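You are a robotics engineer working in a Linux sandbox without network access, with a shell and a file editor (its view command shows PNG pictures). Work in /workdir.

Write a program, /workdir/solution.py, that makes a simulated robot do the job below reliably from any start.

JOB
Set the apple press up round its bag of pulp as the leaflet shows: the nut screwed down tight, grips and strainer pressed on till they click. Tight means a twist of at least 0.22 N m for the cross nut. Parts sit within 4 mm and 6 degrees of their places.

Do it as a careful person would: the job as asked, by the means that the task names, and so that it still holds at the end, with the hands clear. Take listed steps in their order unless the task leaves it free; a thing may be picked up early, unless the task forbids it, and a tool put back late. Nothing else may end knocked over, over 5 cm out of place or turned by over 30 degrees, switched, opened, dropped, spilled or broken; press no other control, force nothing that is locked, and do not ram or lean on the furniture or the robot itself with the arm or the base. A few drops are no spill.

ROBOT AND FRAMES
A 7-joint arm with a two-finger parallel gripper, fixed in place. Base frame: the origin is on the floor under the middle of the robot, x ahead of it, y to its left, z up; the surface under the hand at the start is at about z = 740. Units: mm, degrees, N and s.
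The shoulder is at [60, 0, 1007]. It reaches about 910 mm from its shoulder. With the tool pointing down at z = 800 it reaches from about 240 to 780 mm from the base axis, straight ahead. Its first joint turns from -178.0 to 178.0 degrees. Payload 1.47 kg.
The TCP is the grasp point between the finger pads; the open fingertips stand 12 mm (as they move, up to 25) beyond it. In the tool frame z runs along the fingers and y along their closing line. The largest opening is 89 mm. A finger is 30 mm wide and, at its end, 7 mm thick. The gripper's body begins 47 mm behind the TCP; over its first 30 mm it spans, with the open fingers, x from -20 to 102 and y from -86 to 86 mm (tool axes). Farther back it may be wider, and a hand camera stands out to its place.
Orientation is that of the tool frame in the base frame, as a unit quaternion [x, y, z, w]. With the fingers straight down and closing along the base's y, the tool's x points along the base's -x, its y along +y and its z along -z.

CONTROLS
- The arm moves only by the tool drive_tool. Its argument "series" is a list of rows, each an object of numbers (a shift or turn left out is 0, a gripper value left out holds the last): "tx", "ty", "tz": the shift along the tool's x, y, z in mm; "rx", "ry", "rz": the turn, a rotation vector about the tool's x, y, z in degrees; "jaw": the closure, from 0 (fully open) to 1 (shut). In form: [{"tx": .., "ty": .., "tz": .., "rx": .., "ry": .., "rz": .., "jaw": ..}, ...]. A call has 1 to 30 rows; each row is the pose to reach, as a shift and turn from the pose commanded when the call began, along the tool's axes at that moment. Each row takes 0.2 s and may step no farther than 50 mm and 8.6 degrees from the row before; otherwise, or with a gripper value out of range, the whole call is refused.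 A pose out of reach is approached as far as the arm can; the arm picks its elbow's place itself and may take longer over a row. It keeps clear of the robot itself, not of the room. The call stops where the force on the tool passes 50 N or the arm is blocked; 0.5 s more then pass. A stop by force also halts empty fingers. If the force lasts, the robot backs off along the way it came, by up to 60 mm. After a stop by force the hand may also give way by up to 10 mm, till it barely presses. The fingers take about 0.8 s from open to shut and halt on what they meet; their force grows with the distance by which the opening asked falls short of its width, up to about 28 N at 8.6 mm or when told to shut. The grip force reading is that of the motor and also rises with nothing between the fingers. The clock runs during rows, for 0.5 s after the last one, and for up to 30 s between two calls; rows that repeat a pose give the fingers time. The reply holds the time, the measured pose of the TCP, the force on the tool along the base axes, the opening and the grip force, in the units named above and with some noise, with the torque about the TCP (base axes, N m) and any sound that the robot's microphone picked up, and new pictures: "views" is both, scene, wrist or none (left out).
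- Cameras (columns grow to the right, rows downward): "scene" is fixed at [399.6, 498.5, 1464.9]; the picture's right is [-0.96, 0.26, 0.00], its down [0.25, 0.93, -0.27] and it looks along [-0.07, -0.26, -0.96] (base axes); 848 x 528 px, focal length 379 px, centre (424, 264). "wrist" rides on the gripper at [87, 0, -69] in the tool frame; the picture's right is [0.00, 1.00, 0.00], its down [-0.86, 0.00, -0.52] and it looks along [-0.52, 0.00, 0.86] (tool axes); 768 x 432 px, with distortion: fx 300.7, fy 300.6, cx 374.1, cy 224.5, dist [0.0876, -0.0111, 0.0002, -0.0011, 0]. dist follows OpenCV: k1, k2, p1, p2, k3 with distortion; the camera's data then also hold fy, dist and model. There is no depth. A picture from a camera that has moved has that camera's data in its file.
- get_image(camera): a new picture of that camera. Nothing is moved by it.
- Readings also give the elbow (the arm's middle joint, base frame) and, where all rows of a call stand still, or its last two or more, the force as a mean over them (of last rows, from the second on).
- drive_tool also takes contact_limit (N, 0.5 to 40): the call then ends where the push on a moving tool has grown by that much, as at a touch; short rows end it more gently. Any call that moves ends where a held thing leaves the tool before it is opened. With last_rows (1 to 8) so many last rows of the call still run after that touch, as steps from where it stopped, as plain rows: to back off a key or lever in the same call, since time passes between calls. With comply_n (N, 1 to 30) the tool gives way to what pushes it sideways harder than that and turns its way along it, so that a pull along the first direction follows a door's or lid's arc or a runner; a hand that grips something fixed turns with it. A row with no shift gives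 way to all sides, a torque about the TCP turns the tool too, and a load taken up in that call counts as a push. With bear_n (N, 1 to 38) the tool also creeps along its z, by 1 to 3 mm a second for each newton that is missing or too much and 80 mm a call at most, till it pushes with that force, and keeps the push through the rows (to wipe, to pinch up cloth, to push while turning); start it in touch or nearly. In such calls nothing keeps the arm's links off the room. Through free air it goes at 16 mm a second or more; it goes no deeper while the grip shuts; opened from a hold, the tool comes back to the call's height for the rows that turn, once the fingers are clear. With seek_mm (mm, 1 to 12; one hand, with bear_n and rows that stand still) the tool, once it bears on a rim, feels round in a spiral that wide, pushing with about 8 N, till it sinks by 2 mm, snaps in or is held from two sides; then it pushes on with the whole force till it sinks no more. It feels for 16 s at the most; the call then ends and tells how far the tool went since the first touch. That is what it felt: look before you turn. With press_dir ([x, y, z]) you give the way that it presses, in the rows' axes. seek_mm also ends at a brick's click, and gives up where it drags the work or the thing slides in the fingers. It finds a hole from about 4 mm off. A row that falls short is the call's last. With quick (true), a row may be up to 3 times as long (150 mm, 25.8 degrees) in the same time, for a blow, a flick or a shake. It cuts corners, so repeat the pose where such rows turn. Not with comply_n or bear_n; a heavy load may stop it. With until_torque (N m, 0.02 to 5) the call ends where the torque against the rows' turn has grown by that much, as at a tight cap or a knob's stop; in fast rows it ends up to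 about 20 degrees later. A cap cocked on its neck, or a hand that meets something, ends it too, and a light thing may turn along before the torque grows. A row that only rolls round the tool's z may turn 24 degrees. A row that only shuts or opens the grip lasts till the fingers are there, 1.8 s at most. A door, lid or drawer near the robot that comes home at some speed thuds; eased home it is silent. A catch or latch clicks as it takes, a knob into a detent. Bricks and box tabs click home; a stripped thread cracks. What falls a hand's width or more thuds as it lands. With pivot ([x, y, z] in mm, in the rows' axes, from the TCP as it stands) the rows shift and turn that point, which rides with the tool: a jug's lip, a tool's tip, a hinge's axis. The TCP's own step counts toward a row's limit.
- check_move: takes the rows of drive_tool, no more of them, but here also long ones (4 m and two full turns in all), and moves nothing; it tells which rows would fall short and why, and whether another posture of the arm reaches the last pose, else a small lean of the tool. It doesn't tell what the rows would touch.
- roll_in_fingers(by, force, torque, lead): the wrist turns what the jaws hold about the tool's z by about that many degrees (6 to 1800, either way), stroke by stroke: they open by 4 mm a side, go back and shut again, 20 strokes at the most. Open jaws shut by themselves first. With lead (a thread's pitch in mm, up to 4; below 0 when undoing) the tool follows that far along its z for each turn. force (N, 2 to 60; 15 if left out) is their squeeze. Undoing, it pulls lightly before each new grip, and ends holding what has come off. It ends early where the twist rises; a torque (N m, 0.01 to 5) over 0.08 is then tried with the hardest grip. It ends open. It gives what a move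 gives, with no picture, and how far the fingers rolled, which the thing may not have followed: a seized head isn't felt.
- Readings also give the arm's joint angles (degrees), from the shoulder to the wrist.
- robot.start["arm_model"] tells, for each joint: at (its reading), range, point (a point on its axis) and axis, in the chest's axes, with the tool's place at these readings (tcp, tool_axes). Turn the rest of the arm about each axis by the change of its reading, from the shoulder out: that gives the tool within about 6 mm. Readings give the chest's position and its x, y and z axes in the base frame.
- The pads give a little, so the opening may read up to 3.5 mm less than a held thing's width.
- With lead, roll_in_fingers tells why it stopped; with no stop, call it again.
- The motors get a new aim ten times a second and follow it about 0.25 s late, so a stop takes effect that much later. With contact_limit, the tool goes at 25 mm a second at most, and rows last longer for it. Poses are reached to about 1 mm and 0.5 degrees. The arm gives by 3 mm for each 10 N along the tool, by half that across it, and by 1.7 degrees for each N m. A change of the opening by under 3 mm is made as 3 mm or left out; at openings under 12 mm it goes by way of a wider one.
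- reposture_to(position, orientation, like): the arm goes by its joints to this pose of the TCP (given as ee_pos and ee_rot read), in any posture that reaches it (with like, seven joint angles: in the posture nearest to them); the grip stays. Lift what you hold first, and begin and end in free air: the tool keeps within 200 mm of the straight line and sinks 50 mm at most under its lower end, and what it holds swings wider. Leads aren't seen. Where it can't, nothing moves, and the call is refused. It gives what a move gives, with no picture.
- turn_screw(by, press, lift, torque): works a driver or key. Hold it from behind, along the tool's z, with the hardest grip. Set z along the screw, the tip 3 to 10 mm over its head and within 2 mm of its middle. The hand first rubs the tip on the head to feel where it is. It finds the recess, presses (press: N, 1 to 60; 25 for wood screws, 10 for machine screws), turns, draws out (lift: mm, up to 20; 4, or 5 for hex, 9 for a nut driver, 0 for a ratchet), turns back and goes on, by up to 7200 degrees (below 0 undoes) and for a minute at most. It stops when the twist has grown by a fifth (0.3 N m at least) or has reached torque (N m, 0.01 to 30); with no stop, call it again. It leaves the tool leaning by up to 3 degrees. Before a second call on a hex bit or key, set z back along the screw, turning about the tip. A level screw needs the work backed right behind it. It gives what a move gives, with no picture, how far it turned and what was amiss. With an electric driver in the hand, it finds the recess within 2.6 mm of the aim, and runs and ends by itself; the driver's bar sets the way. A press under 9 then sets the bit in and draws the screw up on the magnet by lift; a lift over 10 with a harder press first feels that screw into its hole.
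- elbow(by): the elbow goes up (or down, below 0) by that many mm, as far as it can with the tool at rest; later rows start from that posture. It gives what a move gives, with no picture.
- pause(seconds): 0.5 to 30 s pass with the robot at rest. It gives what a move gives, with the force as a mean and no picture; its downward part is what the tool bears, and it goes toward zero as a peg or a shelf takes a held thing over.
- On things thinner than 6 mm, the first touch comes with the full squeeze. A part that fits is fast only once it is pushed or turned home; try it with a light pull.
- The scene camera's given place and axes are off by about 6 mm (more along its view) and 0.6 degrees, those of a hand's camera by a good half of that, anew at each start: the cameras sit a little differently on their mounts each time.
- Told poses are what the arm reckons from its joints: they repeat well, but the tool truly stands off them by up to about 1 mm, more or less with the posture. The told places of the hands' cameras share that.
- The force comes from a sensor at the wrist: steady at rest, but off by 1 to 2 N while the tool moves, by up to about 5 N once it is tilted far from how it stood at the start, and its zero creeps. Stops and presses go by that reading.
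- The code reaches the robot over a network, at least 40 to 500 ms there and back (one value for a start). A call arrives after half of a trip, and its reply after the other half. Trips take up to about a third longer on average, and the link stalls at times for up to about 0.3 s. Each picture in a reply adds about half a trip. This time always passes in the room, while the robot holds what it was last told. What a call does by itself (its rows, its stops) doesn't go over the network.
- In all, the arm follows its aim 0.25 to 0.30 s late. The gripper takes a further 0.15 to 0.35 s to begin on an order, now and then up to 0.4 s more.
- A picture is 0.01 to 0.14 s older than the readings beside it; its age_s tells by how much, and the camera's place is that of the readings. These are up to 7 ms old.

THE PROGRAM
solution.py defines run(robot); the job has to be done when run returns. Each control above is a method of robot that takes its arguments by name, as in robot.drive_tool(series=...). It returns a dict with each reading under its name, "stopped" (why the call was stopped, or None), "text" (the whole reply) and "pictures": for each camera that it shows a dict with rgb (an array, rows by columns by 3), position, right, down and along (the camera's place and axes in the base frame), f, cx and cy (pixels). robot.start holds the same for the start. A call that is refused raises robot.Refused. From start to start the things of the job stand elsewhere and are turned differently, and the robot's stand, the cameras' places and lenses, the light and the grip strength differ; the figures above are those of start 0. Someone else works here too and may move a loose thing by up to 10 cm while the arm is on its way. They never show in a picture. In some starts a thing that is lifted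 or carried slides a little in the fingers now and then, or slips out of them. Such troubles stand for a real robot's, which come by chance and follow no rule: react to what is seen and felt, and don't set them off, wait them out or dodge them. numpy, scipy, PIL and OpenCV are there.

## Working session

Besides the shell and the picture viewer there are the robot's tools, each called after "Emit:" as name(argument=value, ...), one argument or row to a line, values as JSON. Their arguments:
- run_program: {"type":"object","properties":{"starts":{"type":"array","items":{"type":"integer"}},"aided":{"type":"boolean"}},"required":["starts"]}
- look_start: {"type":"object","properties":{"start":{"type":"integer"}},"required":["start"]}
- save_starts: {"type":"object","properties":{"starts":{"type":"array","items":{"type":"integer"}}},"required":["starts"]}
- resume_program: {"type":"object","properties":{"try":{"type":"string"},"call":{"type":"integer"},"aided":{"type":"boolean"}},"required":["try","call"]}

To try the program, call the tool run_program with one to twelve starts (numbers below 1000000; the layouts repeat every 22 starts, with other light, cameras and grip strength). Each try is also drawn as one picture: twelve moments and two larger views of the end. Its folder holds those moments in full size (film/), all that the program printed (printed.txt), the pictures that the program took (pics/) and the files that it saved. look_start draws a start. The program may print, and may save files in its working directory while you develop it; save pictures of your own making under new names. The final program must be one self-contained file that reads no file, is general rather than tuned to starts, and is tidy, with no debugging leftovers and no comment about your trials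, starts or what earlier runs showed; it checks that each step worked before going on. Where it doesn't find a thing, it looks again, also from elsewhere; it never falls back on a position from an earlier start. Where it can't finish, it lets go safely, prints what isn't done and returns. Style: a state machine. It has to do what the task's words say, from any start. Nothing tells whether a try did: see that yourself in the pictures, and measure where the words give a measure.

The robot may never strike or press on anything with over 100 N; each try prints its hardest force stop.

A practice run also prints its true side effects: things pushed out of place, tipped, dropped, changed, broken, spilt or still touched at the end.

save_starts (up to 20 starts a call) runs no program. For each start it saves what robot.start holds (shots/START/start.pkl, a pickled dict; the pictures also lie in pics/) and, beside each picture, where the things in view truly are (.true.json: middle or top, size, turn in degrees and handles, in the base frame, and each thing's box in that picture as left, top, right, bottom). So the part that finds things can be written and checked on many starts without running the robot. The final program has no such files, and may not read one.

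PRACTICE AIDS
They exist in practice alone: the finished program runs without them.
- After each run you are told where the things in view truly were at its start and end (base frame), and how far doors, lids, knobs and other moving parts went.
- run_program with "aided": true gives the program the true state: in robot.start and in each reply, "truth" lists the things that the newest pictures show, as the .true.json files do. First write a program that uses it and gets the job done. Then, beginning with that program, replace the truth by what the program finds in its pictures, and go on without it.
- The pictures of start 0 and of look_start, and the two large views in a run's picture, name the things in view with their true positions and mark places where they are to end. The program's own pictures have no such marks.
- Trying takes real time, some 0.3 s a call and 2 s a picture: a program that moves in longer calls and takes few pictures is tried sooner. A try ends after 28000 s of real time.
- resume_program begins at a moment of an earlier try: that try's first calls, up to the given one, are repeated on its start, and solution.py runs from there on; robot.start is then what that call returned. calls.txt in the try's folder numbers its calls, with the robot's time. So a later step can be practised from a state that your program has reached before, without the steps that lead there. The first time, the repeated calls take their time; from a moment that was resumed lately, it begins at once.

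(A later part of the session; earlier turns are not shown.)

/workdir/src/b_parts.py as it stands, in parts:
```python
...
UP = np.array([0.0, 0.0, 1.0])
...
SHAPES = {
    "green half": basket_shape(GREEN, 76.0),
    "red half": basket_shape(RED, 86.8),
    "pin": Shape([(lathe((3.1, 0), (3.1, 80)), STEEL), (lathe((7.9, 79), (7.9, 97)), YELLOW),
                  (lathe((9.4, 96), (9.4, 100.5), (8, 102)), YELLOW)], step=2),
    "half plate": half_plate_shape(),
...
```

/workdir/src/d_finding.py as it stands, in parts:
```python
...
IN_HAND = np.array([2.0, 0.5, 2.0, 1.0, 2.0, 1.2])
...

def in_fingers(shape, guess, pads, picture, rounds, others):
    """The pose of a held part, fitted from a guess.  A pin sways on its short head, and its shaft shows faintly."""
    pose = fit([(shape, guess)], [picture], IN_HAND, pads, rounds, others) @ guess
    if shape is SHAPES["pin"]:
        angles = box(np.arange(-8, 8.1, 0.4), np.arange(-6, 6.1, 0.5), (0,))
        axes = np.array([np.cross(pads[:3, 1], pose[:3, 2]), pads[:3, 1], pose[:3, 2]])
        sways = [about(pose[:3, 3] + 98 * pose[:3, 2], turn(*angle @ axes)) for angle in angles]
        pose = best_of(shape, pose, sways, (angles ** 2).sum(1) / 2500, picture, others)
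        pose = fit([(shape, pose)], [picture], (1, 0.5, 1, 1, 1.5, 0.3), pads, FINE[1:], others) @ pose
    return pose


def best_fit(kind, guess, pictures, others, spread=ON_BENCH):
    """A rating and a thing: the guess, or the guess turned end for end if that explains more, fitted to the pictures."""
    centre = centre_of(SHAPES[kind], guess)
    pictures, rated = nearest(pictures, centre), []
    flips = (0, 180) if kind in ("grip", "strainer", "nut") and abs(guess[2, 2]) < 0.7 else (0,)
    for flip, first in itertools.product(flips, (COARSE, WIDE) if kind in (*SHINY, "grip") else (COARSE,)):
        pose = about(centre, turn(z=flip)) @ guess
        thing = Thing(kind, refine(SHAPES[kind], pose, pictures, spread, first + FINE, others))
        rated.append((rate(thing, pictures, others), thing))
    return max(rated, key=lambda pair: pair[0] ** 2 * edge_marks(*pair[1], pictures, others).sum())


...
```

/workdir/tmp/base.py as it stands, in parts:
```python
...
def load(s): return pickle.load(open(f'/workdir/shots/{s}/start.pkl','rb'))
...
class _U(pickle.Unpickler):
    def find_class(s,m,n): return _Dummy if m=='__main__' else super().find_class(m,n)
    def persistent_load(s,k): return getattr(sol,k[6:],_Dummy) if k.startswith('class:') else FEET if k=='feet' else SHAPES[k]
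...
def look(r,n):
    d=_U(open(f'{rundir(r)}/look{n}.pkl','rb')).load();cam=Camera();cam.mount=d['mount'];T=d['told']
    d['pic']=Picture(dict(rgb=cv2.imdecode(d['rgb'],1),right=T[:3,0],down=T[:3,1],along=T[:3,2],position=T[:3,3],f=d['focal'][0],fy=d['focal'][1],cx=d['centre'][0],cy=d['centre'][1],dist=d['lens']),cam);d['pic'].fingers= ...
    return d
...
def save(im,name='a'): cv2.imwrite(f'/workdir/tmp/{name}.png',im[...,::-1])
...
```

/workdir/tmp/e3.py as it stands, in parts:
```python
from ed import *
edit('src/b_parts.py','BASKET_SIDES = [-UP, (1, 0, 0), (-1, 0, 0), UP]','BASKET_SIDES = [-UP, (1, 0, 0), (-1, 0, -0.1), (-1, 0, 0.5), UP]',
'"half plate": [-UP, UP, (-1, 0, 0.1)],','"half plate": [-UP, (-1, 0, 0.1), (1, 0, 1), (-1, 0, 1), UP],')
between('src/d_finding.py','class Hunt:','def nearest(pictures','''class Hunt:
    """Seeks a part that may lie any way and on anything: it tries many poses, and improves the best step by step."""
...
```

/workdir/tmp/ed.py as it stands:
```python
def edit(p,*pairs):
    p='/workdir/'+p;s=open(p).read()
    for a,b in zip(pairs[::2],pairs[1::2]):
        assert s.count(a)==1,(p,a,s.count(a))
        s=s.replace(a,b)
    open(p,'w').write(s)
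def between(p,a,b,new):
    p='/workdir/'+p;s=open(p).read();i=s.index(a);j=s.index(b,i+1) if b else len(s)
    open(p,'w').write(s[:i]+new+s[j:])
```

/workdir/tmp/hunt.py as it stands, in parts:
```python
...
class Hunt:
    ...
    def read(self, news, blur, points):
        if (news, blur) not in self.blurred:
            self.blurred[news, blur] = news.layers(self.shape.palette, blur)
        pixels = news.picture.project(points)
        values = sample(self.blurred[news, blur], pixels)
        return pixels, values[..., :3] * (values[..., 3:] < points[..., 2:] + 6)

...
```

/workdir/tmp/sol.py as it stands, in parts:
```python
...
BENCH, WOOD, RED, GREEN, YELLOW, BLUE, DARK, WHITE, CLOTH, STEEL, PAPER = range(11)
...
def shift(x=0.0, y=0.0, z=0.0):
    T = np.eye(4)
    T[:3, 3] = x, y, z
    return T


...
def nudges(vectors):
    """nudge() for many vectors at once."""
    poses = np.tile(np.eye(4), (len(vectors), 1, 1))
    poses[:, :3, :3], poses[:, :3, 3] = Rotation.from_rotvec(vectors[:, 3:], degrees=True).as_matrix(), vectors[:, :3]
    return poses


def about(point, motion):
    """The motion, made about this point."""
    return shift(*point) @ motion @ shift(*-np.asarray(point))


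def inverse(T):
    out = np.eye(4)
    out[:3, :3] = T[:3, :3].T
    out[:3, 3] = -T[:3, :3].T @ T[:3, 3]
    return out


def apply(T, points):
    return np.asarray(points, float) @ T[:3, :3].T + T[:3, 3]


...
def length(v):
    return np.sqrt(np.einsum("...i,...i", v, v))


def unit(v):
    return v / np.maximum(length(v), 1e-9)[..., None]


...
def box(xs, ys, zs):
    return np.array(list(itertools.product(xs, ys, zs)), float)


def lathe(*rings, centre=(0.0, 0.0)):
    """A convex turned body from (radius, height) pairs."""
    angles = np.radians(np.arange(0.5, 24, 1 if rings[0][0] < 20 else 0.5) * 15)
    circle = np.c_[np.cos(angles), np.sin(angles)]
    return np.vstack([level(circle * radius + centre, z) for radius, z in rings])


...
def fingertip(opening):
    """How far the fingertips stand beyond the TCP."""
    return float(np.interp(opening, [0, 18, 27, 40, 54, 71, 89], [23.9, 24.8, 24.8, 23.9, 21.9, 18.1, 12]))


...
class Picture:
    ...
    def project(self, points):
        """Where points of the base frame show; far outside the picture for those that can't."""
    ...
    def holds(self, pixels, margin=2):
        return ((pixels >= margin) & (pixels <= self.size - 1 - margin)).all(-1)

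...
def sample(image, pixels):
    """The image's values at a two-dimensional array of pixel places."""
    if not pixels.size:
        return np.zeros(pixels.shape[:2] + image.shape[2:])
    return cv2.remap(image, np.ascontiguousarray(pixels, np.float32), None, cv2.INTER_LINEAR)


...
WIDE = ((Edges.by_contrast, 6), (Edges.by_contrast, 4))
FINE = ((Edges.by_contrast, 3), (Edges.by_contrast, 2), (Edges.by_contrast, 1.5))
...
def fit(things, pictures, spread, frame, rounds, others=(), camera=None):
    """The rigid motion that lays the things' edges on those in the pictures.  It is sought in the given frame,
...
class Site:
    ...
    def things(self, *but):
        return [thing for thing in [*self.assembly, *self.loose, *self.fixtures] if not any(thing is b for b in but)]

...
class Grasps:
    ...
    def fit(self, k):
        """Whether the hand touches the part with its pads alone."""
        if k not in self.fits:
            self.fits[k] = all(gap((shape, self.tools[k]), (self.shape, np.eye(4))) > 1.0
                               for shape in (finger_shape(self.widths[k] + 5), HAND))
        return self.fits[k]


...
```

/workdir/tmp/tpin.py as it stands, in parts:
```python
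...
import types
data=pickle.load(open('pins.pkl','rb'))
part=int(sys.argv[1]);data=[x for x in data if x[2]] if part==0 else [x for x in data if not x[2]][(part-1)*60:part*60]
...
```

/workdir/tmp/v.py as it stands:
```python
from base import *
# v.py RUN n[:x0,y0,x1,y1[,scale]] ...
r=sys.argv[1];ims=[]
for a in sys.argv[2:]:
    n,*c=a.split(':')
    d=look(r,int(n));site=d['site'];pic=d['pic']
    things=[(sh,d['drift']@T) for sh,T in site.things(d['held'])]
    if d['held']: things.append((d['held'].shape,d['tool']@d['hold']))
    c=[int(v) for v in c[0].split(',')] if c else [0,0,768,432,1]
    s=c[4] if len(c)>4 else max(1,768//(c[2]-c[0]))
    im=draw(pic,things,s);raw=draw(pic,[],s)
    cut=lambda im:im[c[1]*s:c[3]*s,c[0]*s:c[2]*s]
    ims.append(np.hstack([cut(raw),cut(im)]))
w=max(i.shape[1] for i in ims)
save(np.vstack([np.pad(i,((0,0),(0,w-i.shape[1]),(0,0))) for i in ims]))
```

```bash
cd /workdir/tmp && python3 - <<'E'
from ed import *
edit('src/b_parts.py','(lathe((3.1, 0), (3.1, 80)), STEEL)','(lathe((1, 0), (3.1, 7), (3.1, 80)), STEEL)')
between('src/d_finding.py','def in_fingers(','def best_fit(','''def swayed(pose, across, picture):
    """A pin's pose, swayed about its head so that the picture has edges along its shaft up to its point and no further."""
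    angles = box(np.arange(-8, 8.1, 0.5), np.arange(-24, 24.1, 0.6), (0,))
    axes = np.array([np.cross(across, pose[:3, 2]), across, pose[:3, 2]])
    poses = about(apply(pose, 98 * UP), nudges(np.c_[0 * angles, angles @ axes])) @ pose
    heights = np.r_[0, 1.5, 3, 5, 7:76:4]
    middles = poses[:, None, :3, 3] + heights[:, None] * poses[:, None, :3, 2]
    sideways = unit(np.cross(poses[:, None, :3, 2], middles - picture.pose[:3, 3])) * np.interp(heights, (0, 7), (1, 3.1))[:, None]
    smooth, merits = cv2.GaussianBlur(picture.rgb, (0, 0), 0.6), -np.minimum((angles ** 2).sum(1) / PRIOR, CAP)
    for side in (1, -1):
        line = picture.project(middles + side * sideways)
        pixels, steps = (line[:, 1:] + line[:, :-1]) / 2, np.diff(line, axis=1)
        normals = REACH * unit(steps)[..., ::-1] * [1, -1]
        contrast = length(sample(smooth, pixels + normals) - sample(smooth, pixels - normals))
        merits += ((np.sqrt(np.minimum(contrast / SAT, 1)) - BASE) * length(steps) * picture.holds(pixels, 3)).sum(1)
    return poses[merits.argmax()]


import os
PRIOR, CAP, REACH, SAT, BASE = eval(os.environ.get("PP", "12, 8, 1.2, 30, 0.55"))


def in_fingers(shape, guess, pads, picture, rounds, others):
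    """The pose of a held part, fitted from a guess."""
    pose = fit([(shape, guess)], [picture], IN_HAND, pads, rounds, others) @ guess
    if shape is SHAPES["pin"]:
        pose = swayed(pose, pads[:3, 1], picture)
        pose = fit([(shape, pose)], [picture], (0.5, 0.5, 0.5, 1, 0.5, 0.3), pads, FINE[1:], others) @ pose
    return pose


''')
E
time OMP_NUM_THREADS=1 python3 tpin.py 0
```

```text
034_start105 450 [ 2.9 -0.1 -0.3  2.3] 0.6 0.03 [-0.4  0.  -0.3 -1.6  3.8 -0.1]
034_start105 454 [ 4.7  0.1 -2.1  3.1] 0.54 0.06 [ 2.  -0.1 -1.9 -2.   3.4 -0. ]
034_start105 474 [-1.3  0.   4.3 -4.3] 0.63 0 [-0.7 -0.1 -0.2 -0.   5.2  0.7]
034_start105 478 [-1.8 -0.8  6.6 -8.3] 0.48 0.03 [-1.5 -0.1 -0.3 -0.   9.1  1.5]
034_start105 533 [-5.7 -0.2  5.9 -3.3] 0.55 0.05 [-2.2  0.1  4.5 -1.6 -3.6  1.2]
034_start105 537 [-2.6  0.  -4.7  7.7] 0.64 0.05 [-4.9 -0.2 -0.5 -1.7  6.7  1.6]
034_start105 541 [ 0.4 -0.7 -1.3  3.3] 0.65 0 [ 0.2  0.1  0.4 -1.8  2.9  1.3]
035_start114 167 [ 3.5 -0.6 -0.3  4.6] 0.63 0 [ 0.2  0.  -0.  -0.2  5.6  0. ]
035_start114 170 [ 7.4 -0.2 -0.1  5.1] 0.51 0.03 [-1.9 -0.   0.3 -0.6 12.6  0.1]
035_start114 174 [ 3.4 -0.5 -2.9  2.2] 0.59 0.06 [ 1.5 -0.  -2.4 -0.5  3.7  0.1]
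035_start114 194 [ 3.9 -0.   0.6  5.2] 0.63 0 [-0.  -0.  -0.6 -0.1  6.5 -0. ]
035_start114 197 [ 6.8 -0.5 -3.   0.8] 0.4 0.06 [ 2.  -0.2 -3.2 -0.1  7.8  0. ]
035_start115 134 [ 4.3 -0.3  0.1  5.8] 0.62 0 [ 0.   0.2 -0.7 -1.   6.8 -0.1]
035_start115 137 [ 6.4 -0.3 -0.6  7.3] 0.47 0.06 [-4.7 -0.  -0.9 -1.5 15.3  0.1]
035_start115 141 [3.1 0.4 0.  4.9] 0.67 0 [-0.2  0.1 -0.5 -1.3  5.5 -0.1]
035_start115 159 [ 3.9 -0.2  0.1  3.6] 0.58 0 [ 0.2  0.3 -0.8 -2.1  5.4 -0.2]
035_start115 162 [ 3.3 -1.2  2.5  2.6] 0.55 0.06 [-4.2  0.4  1.2 -2.9 10.7  0.1]
035_start115 166 [ 3.8  0.7 -2.9  2.8] 0.6 0.06 [ 1.6  0.2 -3.3 -4.7  3.6  0.1]
035_start116 133 [ 2.6 -0.4  1.5  5.6] 0.62 0.06 [-3.   0.   0.8 -0.8  7.5 -0.1]
035_start116 136 [ 9.9  0.  -4.1  3.6] 0.45 0.06 [ 3.1 -0.3 -4.4 -1.6 10.9  0.1]
035_start116 140 [4.2 0.  0.1 9.1] 0.44 0.06 [-2.2 -0.2 -0.6 -1.4 10.4  0.2]
035_start116 159 [ 2.3 -0.1  2.   4.7] 0.56 0.05 [-1.8  0.1  0.4 -0.4  5.4 -0.2]
035_start116 198 [ 0.5 -0.2 -1.1  3.6] 0.58 0 [ 0.1 -0.1  0.6  0.8  2.9 -1.6]
035_start116 202 [ 1.2 -0.1 -2.6  5.8] 0.42 0.03 [ 0.1 -0.   0.5  0.9  4.9 -1.9]
035_start116 206 [-1.   0.6 -1.3  3.1] 0.49 0.03 [-0.5  0.   0.1  1.2  2.2 -1.4]
035_start116 236 [ 2.1 -0.2 -1.   2.1] 0.61 0.06 [ 0.2  0.4  0.3 -3.7 11.9 -0. ]
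035_start116 238 [-0.3 -0.4 -2.1 -3.6] 0.56 0.06 [ 2.6  0.2 -1.4 -4.   6.6  0.1]
035_start117 133 [ 2.3 -0.3  0.8  4.3] 0.59 0 [ 0.6 -0.1 -1.3 -2.   6.3 -0.4]
035_start117 137 [ 5.1 -0.3 -0.5  3.1] 0.51 0.06 [ 3.2 -0.2 -2.3 -2.4  4.7 -0.5]
035_start117 156 [ 1.9 -0.2  1.5  3.3] 0.63 0.06 [-1.4 -0.   1.2 -0.9  5.1 -0.1]
035_start117 160 [2.1 2.8 2.4 5.5] 0.53 0.06 [-1.3  0.5  1.6 -4.6  4.  -1.5]
035_start118 130 [ 3.2 -0.2 -0.3  3.5] 0.64 0 [ 0.6  0.  -0.4 -1.6  5.1 -0. ]
035_start118 169 [ 3.4 -0.2  0.3  5.3] 0.66 0 [-0.5  0.  -0.9 -0.5  6.2 -0. ]
035_start118 172 [ 5.  -0.3  0.9  3.9] 0.55 0.06 [-3.6 -0.  -0.  -0.7 12.6  0.1]
035_start118 176 [ 4.   0.4 -2.8  3.6] 0.58 0.06 [ 1.2  0.  -3.7 -0.6  4.5 -0. ]
035_start118 195 [-2.3  0.2  4.  -6.7] 0.54 0.05 [ 0.8  0.  -0.3 -0.1 -8.8 -0. ]
035_start118 203 [ 1.5  0.5 -0.4  2.5] 0.6 0 [ 0.7 -0.  -0.3 -0.  -0.2  0. ]
035_start119 205 [ 3.1 -0.7  0.9  5.2] 0.61 0.05 [-1.2  0.2  0.4 -1.   7.3 -0. ]
035_start119 208 [ 4.7  0.3 -1.3  3.8] 0.48 0.06 [ 2.   0.  -1.6 -1.2  4.4 -0. ]
035_start119 227 [ 2.4 -0.3  1.6  7.1] 0.61 0.06 [-3.1  0.2  0.4 -0.5  8.1 -0.1]
035_start119 230 [ 5.7  0.3 -0.4  7.2] 0.6 0 [-0.4  0.1 -1.5 -0.8  8.4 -0. ]
035_start120 188 [3.  0.5 0.8 3.5] 0.7 0 [-0.5  0.  -1.4 -1.2  4.3 -0.3]
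035_start120 192 [ 4.   0.1 -1.8  2.4] 0.6 0.06 [ 1.  -0.1 -3.5 -1.2  2.9 -0.3]
035_start121 464 [ 2.3 -0.9  0.9  5.1] 0.64 0.06 [-1.2 -0.  -0.7 -1.6  6.8 -0.1]
035_start121 506 [ 3.2 -0.4 -0.3  4.7] 0.68 0 [-0.2  0.  -1.3 -0.9  6.3  0. ]
035_start121 587 [-1.8 -0.4  1.8  1.3] 0.69 0.05 [-3.7  0.   1.8 -0.5  4.2  0.6]
035_start121 591 [ 3.9 -0.6 -3.5  4.5] 0.6 0 [-0.4 -0.1 -2.2 -0.6  7.6  0.8]
035_start121 594 [ 6.3 -0.8 -5.7  9.4] 0.6 0 [-0.9 -0.  -1.7 -0.5 11.8  0.7]
035_start121 601 [ 5.8 -0.6 -5.4  8.9] 0.61 0 [-0.6 -0.1 -2.  -0.8 11.6  0.9]
035_start121 607 [ 1.  -0.4 -2.5  0.8] 0.53 0.06 [-0.4  0.  -3.  -0.7  3.5  0.8]
035_start121 632 [ -2.6   1.1 -14.3  19.3] 0.57 0 [  1.4   0.2  -2.3  -0.4 -19.   -1.8]
035_start123 100 [ 1.7 -1.3  0.3  3.9] 0.62 0 [-0.1 -0.1 -1.4 -0.3  5.7  0. ]
035_start123 104 [ 5.7 -0.3 -0.9  2.9] 0.53 0.06 [ 2.9 -0.1 -2.6 -0.5  4.9 -0.1]
035_start123 123 [ 2.3 -0.7  2.6  3.2] 0.56 0.06 [-0.8  0.1  2.2 -1.3  4.1 -0.5]
035_start123 183 [-3.  -1.8  3.6 -3.7] 0.52 0 [-0.2  0.1 -0.2 -0.2 -4.2 -0.5]
mean [ 2.1  -0.18 -0.35  3.13] rms [3.53 0.64 2.88 4.97] max [ 9.85  2.79 14.26 19.28]
real	1m7.893s
user	1m6.765s
sys	0m1.028s
```

View /workdir/tmp/p0.png

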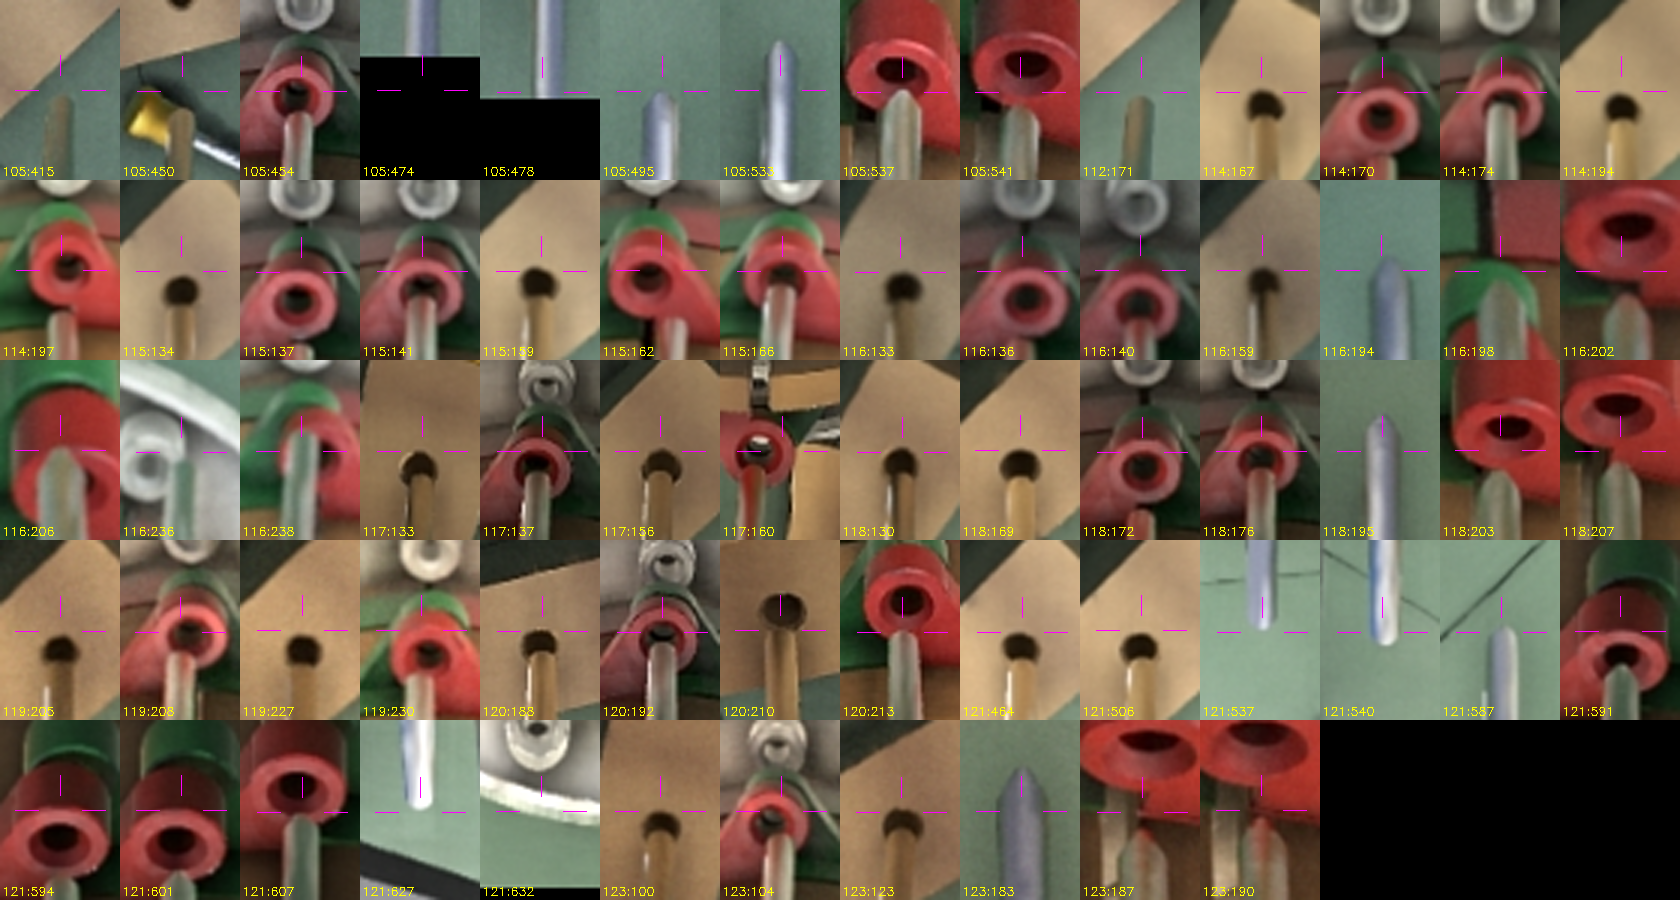

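```bash
cd /workdir/tmp && cat > tpin2.py <<'E'
from base import *
import types
if not os.path.exists('pinc.pkl'):
    C=[]
    for r,n,t in pickle.load(open('pins.pkl','rb')):
        d=look(r,n);tool=d['tool'];pads=tool@shift(z=fingertip(18.8)-8);pic=d['pic'];S=SHAPES['pin']
        others=[(s,d['drift']@p) for s,p in d['site'].things(d['held'])]
        g=tool@inverse(d['move'].pick);pose=fit([(S,g)],[pic],IN_HAND,pads,WIDE+FINE,others)@g
        pic.__dict__={k:v for k,v in pic.__dict__.items() if k not in('fingers','colours','masks')};pic.rgb=pic.rgb.astype(np.uint8)
        C.append((r,n,t,pic,pose,tool,g))
    pickle.dump(C,open('pinc.pkl','wb'))
C=pickle.load(open('pinc.pkl','rb'))
def terms(pose,across,picture):
    angles = box(np.arange(-8, 8.1, 0.5), np.arange(-18, 18.1, 0.5), (0,))
    axes = np.array([np.cross(across, pose[:3, 2]), across, pose[:3, 2]])
    poses = about(apply(pose, 98 * UP), nudges(np.c_[0 * angles, angles @ axes])) @ pose
    heights = np.r_[0:30:1.5, 30:76:4]
    middles = poses[:, None, :3, 3] + heights[:, None] * poses[:, None, :3, 2]
    sideways = unit(np.cross(poses[:, None, :3, 2], middles - picture.pose[:3, 3])) * np.interp(heights, (0, 7), (1, 3.1))[:, None]
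    smooth = cv2.GaussianBlur(np.float32(picture.rgb), (0, 0), 0.6)
    line = picture.project(middles);half=picture.project(middles+sideways)-line
    out=dict(poses=poses,angles=angles,steps=length(np.gradient(line,axis=1))*picture.holds(line,3))
    n=unit(half);along=unit(line[:,:1]-line[:,4:5])
    out['side']=[length(sample(smooth,line+s*(half+1.2*n))-sample(smooth,line+s*(half-1.2*n))) for s in(1,-1)]
    out['inner']=np.mean([length(sample(smooth,line+s*half+1.2*along)-sample(smooth,line+s*half-1.2*along)) for s in(-.5,0,.5)],0)
    # cap: silhouette end
    cap=picture.project(middles[:,0][:,None]+0)+along*np.maximum(0,0)
    out['line']=line;out['along']=along;out['half']=half;out['smooth']=smooth
    return out
def sheet(res,name):
    tiles=[]
    for (r,n,t,pic,*_),pose in res:
        px=pic.project(apply(pose,np.array([[0,0,0.],[0,0,79]])));c=px[0].round().astype(int)
        im=np.pad(pic.rgb.astype(np.uint8),((60,60),(60,60),(0,0)))[max(0,c[1]+60-24):c[1]+60+24,c[0]+60-16:c[0]+60+16]
        im=cv2.resize(im,None,fx=2.5,fy=2.5,interpolation=cv2.INTER_CUBIC) if im.size else im
        if im.shape!=(120,80,3): im=np.zeros((120,80,3),np.uint8)
        q=((px[0]-c+[16.5,24.5])*2.5).astype(int)
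        for s in(-1,1): cv2.line(im,(q[0]+s*18,q[1]),(q[0]+s*38,q[1]),(255,0,255),1)
        cv2.line(im,(q[0],q[1]-15),(q[0],q[1]-30),(255,0,255),1)
        cv2.putText(im,f'{r.split("start")[1]}:{n}',(2,116),0,0.36,(255,255,0));tiles.append(im)
    tiles+=[tiles[0]*0]*(-len(tiles)%21)
    save(np.vstack([np.hstack(tiles[i:i+21]) for i in range(0,len(tiles),21)]),name)
if __name__=='__main__':
    T=[(c,terms(c[4],c[5][:3,1],c[3])) for c in C if c[2]]
    for c,t in T:
        t['err']=length((t['poses'][:,:3,3]+51*t['poses'][:,:3,2]-c[2]['centre'])@np.array([unit(np.cross(c[5][:3,1],c[4][:3,2])),c[5][:3,1]]).T)
        t['side']=np.float32(t['side']);del t['smooth'],t['line'],t['half']
    def run(base,sat,w,g0,gs,wt,prior,cap,show=False):
        E=[]
        for c,t in T:
            ev=np.sqrt(np.minimum(t['side']/sat,1)).sum(0)-2*base
            pen=np.clip((t['inner']-g0)/gs,0,1);pen[:,:3]=0
            m=((ev-w*pen)*t['steps']).sum(1)+wt*np.sqrt(np.minimum(t['inner'][:,0]/sat,1))*(t['steps'][:,0]>0)-np.minimum((t['angles']**2).sum(1)/prior,cap)
            E.append(t['err'][m.argmax()])
            if show and E[-1]>2.2: print(c[0],c[1],E[-1].round(1),t['angles'][m.argmax()],t['angles'][t['err'].argmin()])
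        return np.array(E)
    print('none',np.mean([t['err'][np.abs(t['angles']).sum(1).argmin()] for c,t in T]))
    rng=np.random.default_rng(0);best=np.array([.7,30,2,12,20,5,4,15.]);f=lambda p:np.minimum(run(*p),6).mean();fb=f(best);print(fb)
    t0=time.time()
    while time.time()-t0<150:
        p=best*np.exp(rng.normal(0,.3,8)*(rng.uniform(size=8)<.4));p[0]=min(p[0],1);v=f(p)
        if v<fb: best,fb=p,v
    print(best,fb);run(*best,show=True)
E
time OMP_NUM_THREADS=1 python3 tpin2.py
```

```text
none 1.3814982129502837
1.386972858382332
[ 0.23 43.96  2.76  4.89 13.63 10.24  0.83 43.26] 0.7490535810416141
035_start118 195 2.9 [ 0.  -1.5  0. ] [0. 2. 0.]
real	3m6.964s
user	3m3.258s
sys	0m3.557s
```

```bash
cd /workdir/tmp && python3 - <<'E'
s=open('tpin2.py').read()
a=s.index("    def run(");s=s[:a]+'''    OFF=np.array([0,4,-4,9,-9]);W=np.array([.5,.125,.125,.125,.125])
    for c,t in T:
        keep=np.abs(t['angles'][:,0]-t['angles'][t['err'].argmin(),0])<2.6
        for k in('angles','err','steps','inner'): t[k]=t[k][keep]
        t['side']=t['side'][:,keep]
    def run(base,sat,w,g0,gs,wt,prior,cap,show=False):
        E=[]
        for c,t in T:
            ev=np.sqrt(np.minimum(t['side']/sat,1)).sum(0)-2*base
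            pen=np.clip((t['inner']-g0)/gs,0,1);pen[:,:3]=0
            m=((ev-w*pen)*t['steps']).sum(1)+wt*np.sqrt(np.minimum(t['inner'][:,0]/sat,1))*(t['steps'][:,0]>0)
            ms=[m-np.minimum(((t['angles']-[0,o,0])**2).sum(1)/prior,cap) for o in OFF]
            E.append([t['err'][m.argmax()] for m in ms])
            if show and max(E[-1])>2.2: print(c[0],c[1],np.round(E[-1],1),t['angles'][ms[0].argmax()],t['angles'][t['err'].argmin()])
        return np.array(E)
    rng=np.random.default_rng(0);best=np.array([.23,44,2.76,5,14,10,4,15.]);f=lambda p:np.minimum(run(*p),6).mean(0)@W;fb=f(best);print(fb)
    t0=time.time()
    while time.time()-t0<150:
        p=best*np.exp(rng.normal(0,.3,8)*(rng.uniform(size=8)<.4));p[0]=min(p[0],1);v=f(p)
        if v<fb: best,fb=p,v
    print(best,fb);print(run(*best,show=True).mean(0))
'''
open('tpin2.py','w').write(s)
E
time OMP_NUM_THREADS=1 python3 tpin2.py
```

```text
1.5990559066969054
[ 0.21 51.38  2.91  5.81  7.43  9.65  4.41  6.6 ] 1.294865066676756
034_start105 415 [0.6 2.7 0.2 2.7 2.7] [0.  0.5 0. ] [ 0.  -0.5  0. ]
034_start105 474 [1.3 1.3 1.3 6.5 1.3] [0.5 0.5 0. ] [ 0. -1.  0.]
034_start105 478 [1.  1.  1.  7.9 9.3] [0.  0.5 0. ] [-1.  0.  0.]
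034_start105 533 [2.1 3.4 3.4 3.4 3.4] [3.5 1.5 0. ] [1.5 3.  0. ]
035_start114 170 [0.4 2.8 0.4 2.8 2.8] [0. 0. 0.] [ 0.  -0.5  0. ]
035_start115 134 [0.4 0.4 2.4 0.4 0.4] [0. 1. 0.] [0.5 1.  0. ]
035_start115 137 [0.6 2.5 1.6 6.5 6.5] [0.  0.5 0. ] [0.5 0.  0. ]
035_start115 141 [3.  2.3 4.2 4.2 4.6] [-0.5 -3.5  0. ] [-0.5  0.   0. ]
035_start116 140 [3.2 3.6 3.6 3.6 3.6] [-0.5 -3.   0. ] [0. 1. 0.]
035_start116 194 [1.5 1.5 3.  1.5 1.5] [-2.5  0.5  0. ] [-1.   1.5  0. ]
035_start116 198 [2.5 3.3 3.3 3.3 3.3] [-1.   4.5  0. ] [-0.5  1.5  0. ]
035_start116 202 [2.7 2.7 2.7 2.7 2.7] [-1.5  5.   0. ] [-1.  2.  0.]
035_start118 176 [2.4 2.4 4.2 4.2 4.2] [0. 3. 0.] [-0.5  0.   0. ]
035_start118 195 [3.7 9.4 3.7 9.4 9.4] [ 0.  -2.5  0. ] [0. 2. 0.]
035_start120 192 [2.3 2.3 2.3 2.3 2.7] [ 0. -4.  0.] [ 0.  -1.5  0. ]
035_start120 210 [2.2 2.2 2.2 2.2 2.2] [0.  3.5 0. ] [-1.  1.  0.]
035_start120 213 [0.9 5.7 0.9 5.7 0.9] [ 0. -1.  0.] [0. 0. 0.]
035_start121 506 [0.7 2.4 0.7 2.4 2.4] [0. 0. 0.] [0.5 0.5 0. ]
035_start121 540 [0.5 0.5 0.5 9.3 9.3] [-0.5 -1.   0. ] [ 0.  -1.5  0. ]
035_start121 587 [0.7 0.7 6.7 6.7 6.7] [0. 2. 0.] [0.5 1.  0. ]
035_start123 100 [2.3 2.  2.3 2.3 7.6] [ 0. -1.  0.] [1.5 1.  0. ]
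035_start123 104 [0.7 0.7 3.6 3.6 3.6] [0.5 0.  0. ] [ 0.5 -1.   0. ]
035_start123 123 [0.5 0.5 2.4 0.5 0.5] [ 0.5 -1.   0. ] [ 1. -1.  0.]
035_start123 183 [2.1 2.1 5.3 2.1 5.3] [-0.5  0.   0. ] [2. 0. 0.]
[1.02 1.41 1.44 1.9  1.94]
real	2m35.151s
user	2m34.309s
sys	0m0.723s
```

```bash
cd /workdir/tmp && sed -i 's/pen\[:,:3\]=0/pen[:,:NEX]=0/; s/^import types/import types\nNEX=int(sys.argv[1]) if len(sys.argv)>1 else 3/; s/best=np.array(\[.23,44,2.76,5,14,10,4,15.\])/best=np.array([.3,50,2.9,8,12,10,3,12.])/; s/max(E\[-1\])>2.2/max(E[-1][:3])>2.7/' tpin2.py && (OMP_NUM_THREADS=1 python3 tpin2.py 5 > o5.txt & OMP_NUM_THREADS=1 python3 tpin2.py 2 > o2.txt; wait; cat o5.txt o2.txt)
```

```text
1.8622814181652432
[ 0.24 60.47  4.45  5.57 12.45 65.03  1.12 21.9 ] 1.40680611634861
034_start105 415 [0.6 4.7 4.7 4.7 4.7] [0.  0.5 0. ] [ 0.  -0.5  0. ]
034_start105 454 [0.1 3.4 0.1 0.1 0.1] [0. 0. 0.] [0. 0. 0.]
034_start105 533 [ 2.7  2.  16.9 16.9 16.9] [3.5 0.5 0. ] [1.5 3.  0. ]
034_start105 541 [0.9 3.1 3.1 3.5 3.1] [2. 0. 0.] [3. 1. 0.]
035_start114 170 [2.8 2.8 2.8 2.8 2.8] [0. 3. 0.] [ 0.  -0.5  0. ]
035_start114 194 [0.1 3.  0.1 0.1 0.1] [0. 0. 0.] [0. 0. 0.]
035_start116 194 [ 1.3  1.4  3.  14.5 14.5] [-2.5  1.   0. ] [-1.   1.5  0. ]
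035_start117 156 [0.7 3.1 0.7 0.7 0.7] [0.  0.5 0. ] [0.5 0.  0. ]
035_start118 176 [0.8 2.8 4.2 0.8 0.8] [0. 1. 0.] [-0.5  0.   0. ]
035_start118 195 [ 3.7  5.7  5.7  5.7 11. ] [ 0.  -2.5  0. ] [0. 2. 0.]
035_start118 203 [2.2 3.  1.6 2.2 2.2] [0. 0. 0.] [-0.5 -2.5  0. ]
035_start118 207 [1.4 4.8 1.8 1.8 1.8] [ 0.  -3.5  0. ] [-0.5 -2.   0. ]
035_start120 210 [0.7 3.  3.  3.  3. ] [0.  0.5 0. ] [-1.  1.  0.]
035_start120 213 [0.7 4.9 4.9 5.3 4.9] [-0.5  0.5  0. ] [0. 0. 0.]
035_start121 587 [0.4 6.7 6.7 6.7 6.7] [0.  1.5 0. ] [0.5 1.  0. ]
035_start121 594 [1.4 3.3 3.3 3.3 3.3] [0. 2. 0.] [1.  0.5 0. ]
[1.06 1.77 1.69 2.39 2.21]
1.5104399544209177
[ 0.14 44.45  3.65  3.71 14.13 33.33  0.43  6.44] 1.0703171577557953
034_start105 415 [0.6 3.9 4.3 4.3 4.3] [0.  0.5 0. ] [ 0.  -0.5  0. ]
034_start105 478 [0.7 8.  8.  7.9 8. ] [-0.5  0.5  0. ] [-1.  0.  0.]
035_start114 170 [0.4 2.8 2.8 2.8 2.8] [0.5 0.  0. ] [ 0.  -0.5  0. ]
035_start114 194 [0.3 3.  0.3 0.3 0.3] [ 0.  -0.5  0. ] [0. 0. 0.]
035_start115 141 [0.2 2.4 3.8 3.8 3.8] [-0.5  0.   0. ] [-0.5  0.   0. ]
035_start116 140 [1.2 3.6 3.6 3.6 3.6] [-0.5 -0.5  0. ] [0. 1. 0.]
035_start118 176 [0.4 2.8 4.2 0.4 0.4] [0. 0. 0.] [-0.5  0.   0. ]
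035_start118 195 [3.7 3.7 4.1 3.7 3.7] [ 0.  -2.5  0. ] [0. 2. 0.]
035_start120 210 [0.7 3.  3.  3.  3. ] [0.  0.5 0. ] [-1.  1.  0.]
[0.84 1.32 1.36 1.45 1.25]
```

```bash
cd /workdir/tmp && python3 - <<'E'
from ed import *
between('src/d_finding.py','def swayed(','def in_fingers(','''def swayed(pose, across, picture):
    """A pin's pose, swayed about its head till its shaft is smooth in the picture, with edges at its sides and its point."""
    def contrast(pixels, across):
        return length(sample(smooth, pixels + 1.2 * across) - sample(smooth, pixels - 1.2 * across))
    angles, heights = box(np.arange(-8, 8.1, 0.5), np.arange(-20, 20.1, 0.5), (0,)), np.r_[0:30:1.5, 30:76:4]
    axes = np.array([np.cross(across, pose[:3, 2]), across, pose[:3, 2]])
    poses = about(apply(pose, 98 * UP), nudges(np.c_[0 * angles, angles @ axes])) @ pose
    middles = poses[:, None, :3, 3] + heights[:, None] * poses[:, None, :3, 2]
    radii = unit(np.cross(poses[:, None, :3, 2], middles - picture.pose[:3, 3])) * np.interp(heights, (0, 7), (1, 3.1))[:, None]
    line, smooth = picture.project(middles), cv2.GaussianBlur(picture.rgb, (0, 0), 0.6)
    half, along, shown = picture.project(middles + radii) - line, unit(line[:, :1] - line[:, 4:5]), picture.holds(line, 3)
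    sides = sum(np.sqrt(np.minimum(contrast(line + side * half, unit(half)) / 45, 1)) for side in (1, -1))
    inside = np.mean([contrast(line + share * half, along) for share in (-0.5, 0, 0.5)], 0)
    marks = (sides - 0.3 - np.clip((inside - 4) / 4, 0, 3.6) * (heights > 2)) * length(np.gradient(line, axis=1)) * shown
    point = 33 * np.sqrt(np.minimum(inside[:, 0] / 45, 1)) * shown[:, 0]
    return poses[(marks.sum(1) + point - np.minimum(2 * (angles ** 2).sum(1), 8)).argmax()]


''')
E
(OMP_NUM_THREADS=1 python3 tpin.py 0 > o0.txt & OMP_NUM_THREADS=1 python3 tpin.py 1 >/dev/null; wait; OMP_NUM_THREADS=1 python3 tpin.py 2 >/dev/null; cat o0.txt; python3 -c "
import cv2,numpy as np
cv2.imwrite('a.png',cv2.resize(np.vstack([cv2.imread(f'p{k}.png') for k in (0,1,2)]),None,fx=.72,fy=.72,interpolation=cv2.INTER_AREA))")
```

```text
034_start105 478 [-2.8 -0.9  8.3 -9.1] 0.41 0.06 [-2.5 -0.1  0.8 -0.   9.8  1.4]
034_start105 533 [ -3.7  -0.2   4.4 -11. ] 0.48 0.06 [  4.9   0.2   0.2  -1.2 -11.3   1.6]
034_start105 537 [-1.1  0.2 -0.6  2.9] 0.79 0 [-0.6  0.1  1.1 -1.7  1.8  1.4]
035_start116 194 [-11.5  -0.8  12.9 -20.6] 0.41 0.06 [  1.3  -0.3   2.7   1.1 -20.7  -0.7]
035_start116 198 [ 0.7 -0.3 -1.8  4.5] 0.63 0 [-0.1 -0.1  0.4  0.8  3.8 -1.6]
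035_start116 202 [-1.2  0.1 -0.6  4.1] 0.4 0.06 [-1.5  0.   1.4  0.7  3.2 -1.9]
035_start116 206 [-0.8  0.5 -1.3  3.7] 0.46 0 [-0.6 -0.1  0.4  0.8  2.8 -1.6]
035_start117 160 [-0.7 -0.6  3.4  1.5] 0.74 0.05 [-2.4 -0.2  2.5 -1.   1.8 -0.3]
035_start118 195 [-2.8  0.2  4.7 -5.9] 0.53 0.03 [-0.2  0.   0.7 -0.1 -7.9 -0.1]
035_start118 203 [-1.4  0.5  0.2  2.3] 0.67 0.03 [-2.1  0.   0.2  0.1 -0.4  0.1]
035_start121 587 [-1.8 -0.4  1.8  1.3] 0.69 0.05 [-3.7  0.   1.8 -0.5  4.2  0.6]
035_start121 591 [-2.1 -0.3  2.3  3.4] 0.7 0.03 [-5.8  0.1  3.1 -0.6  6.5  0.9]
035_start123 183 [-0.4 -1.7 -1.7 -0.7] 0.53 0.05 [ 1.2  0.2 -3.6 -0.3 -1.2 -0.5]
035_start123 187 [-2.   0.   0.8 -2.8] 0.66 0.03 [-0.8 -0.2 -0.2 -0.3 -0.7 -0.4]
mean [-0.46 -0.22  0.7  -0.14] rms [1.74 0.49 2.21 3.4 ] max [11.51  1.67 12.91 20.57]
```

View /workdir/tmp/a.png

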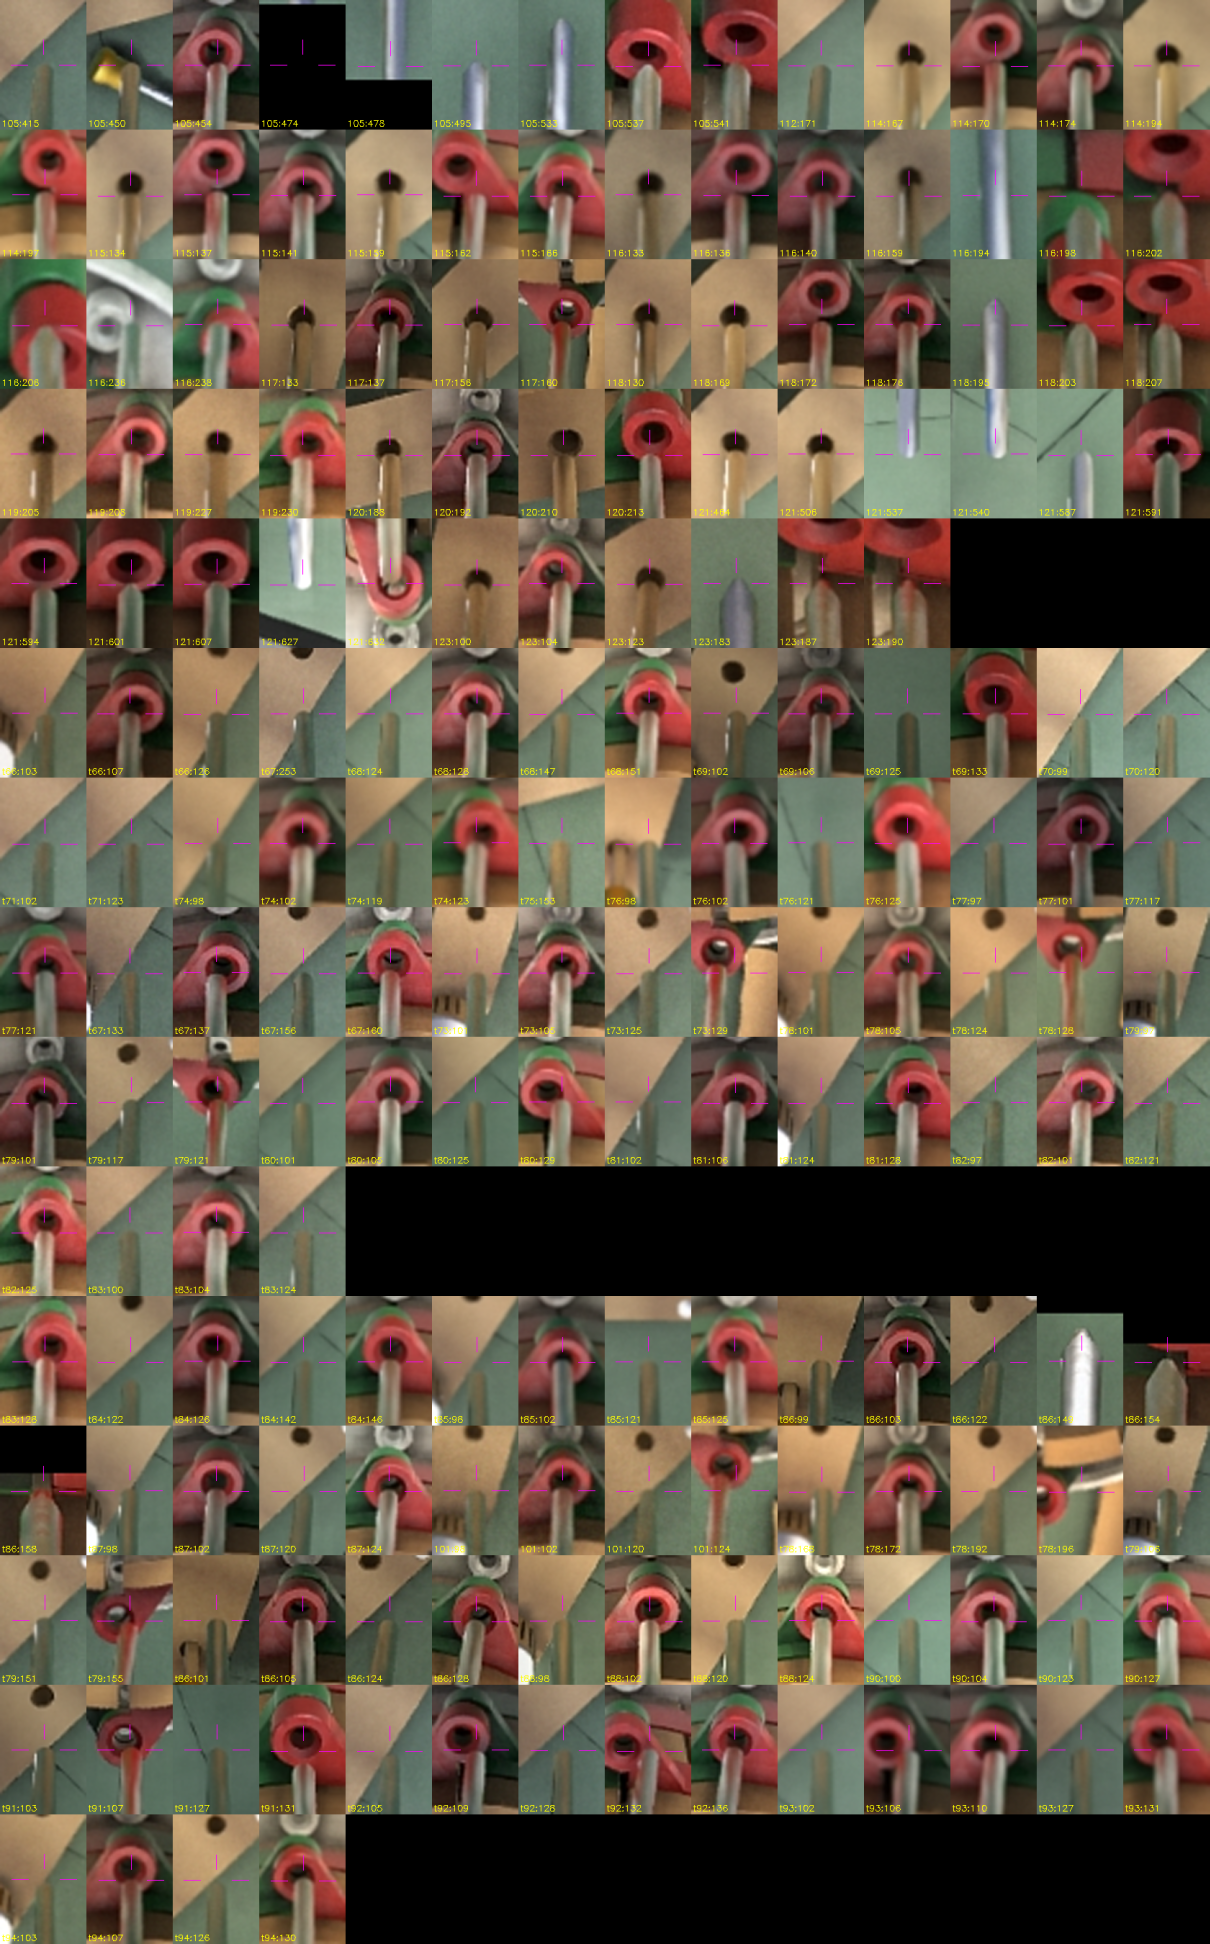

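```bash
cd /workdir/tmp && python3 - <<'E'
s=open('tpin2.py').read()
s=s.replace("    # cap:","    out['lat']=np.mean([length(sample(smooth,line+s*half+1.2*n)-sample(smooth,line+s*half-1.2*n)) for s in(-.5,0,.5)],0)\n    # cap:")
s=s.replace("('angles','err','steps','inner')","('angles','err','steps','inner','lat')")
s=s.replace("def run(base,sat,w,g0,gs,wt,prior,cap,show","def run(base,sat,w,g0,gs,wt,prior,cap,kl,show").replace("(t['inner']-g0)/gs","(t['inner']-g0-kl*t['lat'])/gs")
s=s.replace("best=np.array([.3,50,2.9,8,12,10,3,12.])","best=np.array([.15,45,3.6,3,14,33,.5,10,float(sys.argv[2])])").replace("rng.normal(0,.3,8)*(rng.uniform(size=8)","rng.normal(0,.3,9)*(rng.uniform(size=9)")
s=s.replace("np.arange(-18, 18.1, 0.5)","np.arange(-26, 26.1, 0.5)").replace("<150:","<120:")
open('tpin2.py','w').write(s)
E
(OMP_NUM_THREADS=1 python3 tpin2.py 2 0.08 > o5.txt & OMP_NUM_THREADS=1 python3 tpin2.py 2 0.2 > o2.txt; wait; cat o5.txt o2.txt); OMP_NUM_THREADS=1 python3 v.py 032_start78 196:300,120,460,330,3
```

```text
1.2115049121296926
[ 0.07 41.93  4.36  2.03 10.36 41.12  0.86 11.19  0.1 ] 1.027566888630322
034_start105 415 [0.2 4.3 0.6 0.6 0.6] [0. 0. 0.] [ 0.  -0.5  0. ]
034_start105 474 [1.3 4.9 1.3 8.1 1.3] [0.5 0.5 0. ] [ 0. -1.  0.]
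034_start105 478 [0.7 8.  8.  8.  8. ] [-0.5  0.5  0. ] [-1.  0.  0.]
034_start105 495 [0.6 0.2 3.9 0.6 0.6] [1. 2. 0.] [1. 3. 0.]
034_start105 533 [ 1.2  0.4 16.1 16.1  8.1] [1.5 1.5 0. ] [1.5 3.  0. ]
035_start114 170 [0.8 2.8 0.8 0.8 0.8] [0.5 0.5 0. ] [ 0.  -0.5  0. ]
035_start116 140 [1.2 3.6 3.6 3.6 3.6] [-0.5 -0.5  0. ] [0. 1. 0.]
035_start118 195 [1.6 5.7 5.7 5.7 5.7] [0. 0. 0.] [0. 2. 0.]
035_start119 227 [0.4 3.3 0.4 0.4 0.4] [0. 0. 0.] [0.5 0.5 0. ]
035_start120 192 [1.2 3.5 2.7 1.2 1.2] [0.5 0.  0. ] [ 0.  -1.5  0. ]
035_start120 210 [0.7 3.  0.7 0.7 0.7] [0.  0.5 0. ] [-1.  1.  0.]
035_start123 104 [1.1 3.1 1.1 1.1 1.1] [1.  0.5 0. ] [ 0.5 -1.   0. ]
035_start123 123 [0.6 3.9 0.6 0.6 0.6] [ 1.  -0.5  0. ] [ 1. -1.  0.]
[0.76 1.49 1.45 1.48 1.26]
1.4065653169747607
[ 0.05 65.16  5.55  2.    7.63 30.07  0.26  8.89  0.22] 0.9507646438758923
034_start105 478 [7.1 7.1 7.1 7.1 7.1] [-1.   8.5  0. ] [-1.  0.  0.]
034_start105 533 [1.7 7.3 7.3 7.3 7.3] [0.5 1.  0. ] [1.5 3.  0. ]
035_start116 140 [1.2 3.6 3.6 3.6 3.6] [-0.5 -0.5  0. ] [0. 1. 0.]
035_start118 195 [1.2 5.7 5.3 5.7 5.7] [0.  0.5 0. ] [0. 2. 0.]
035_start123 104 [0.8 3.1 0.7 0.7 0.7] [0. 0. 0.] [ 0.5 -1.   0. ]
[0.86 1.17 1.07 1.06 1.06]
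```

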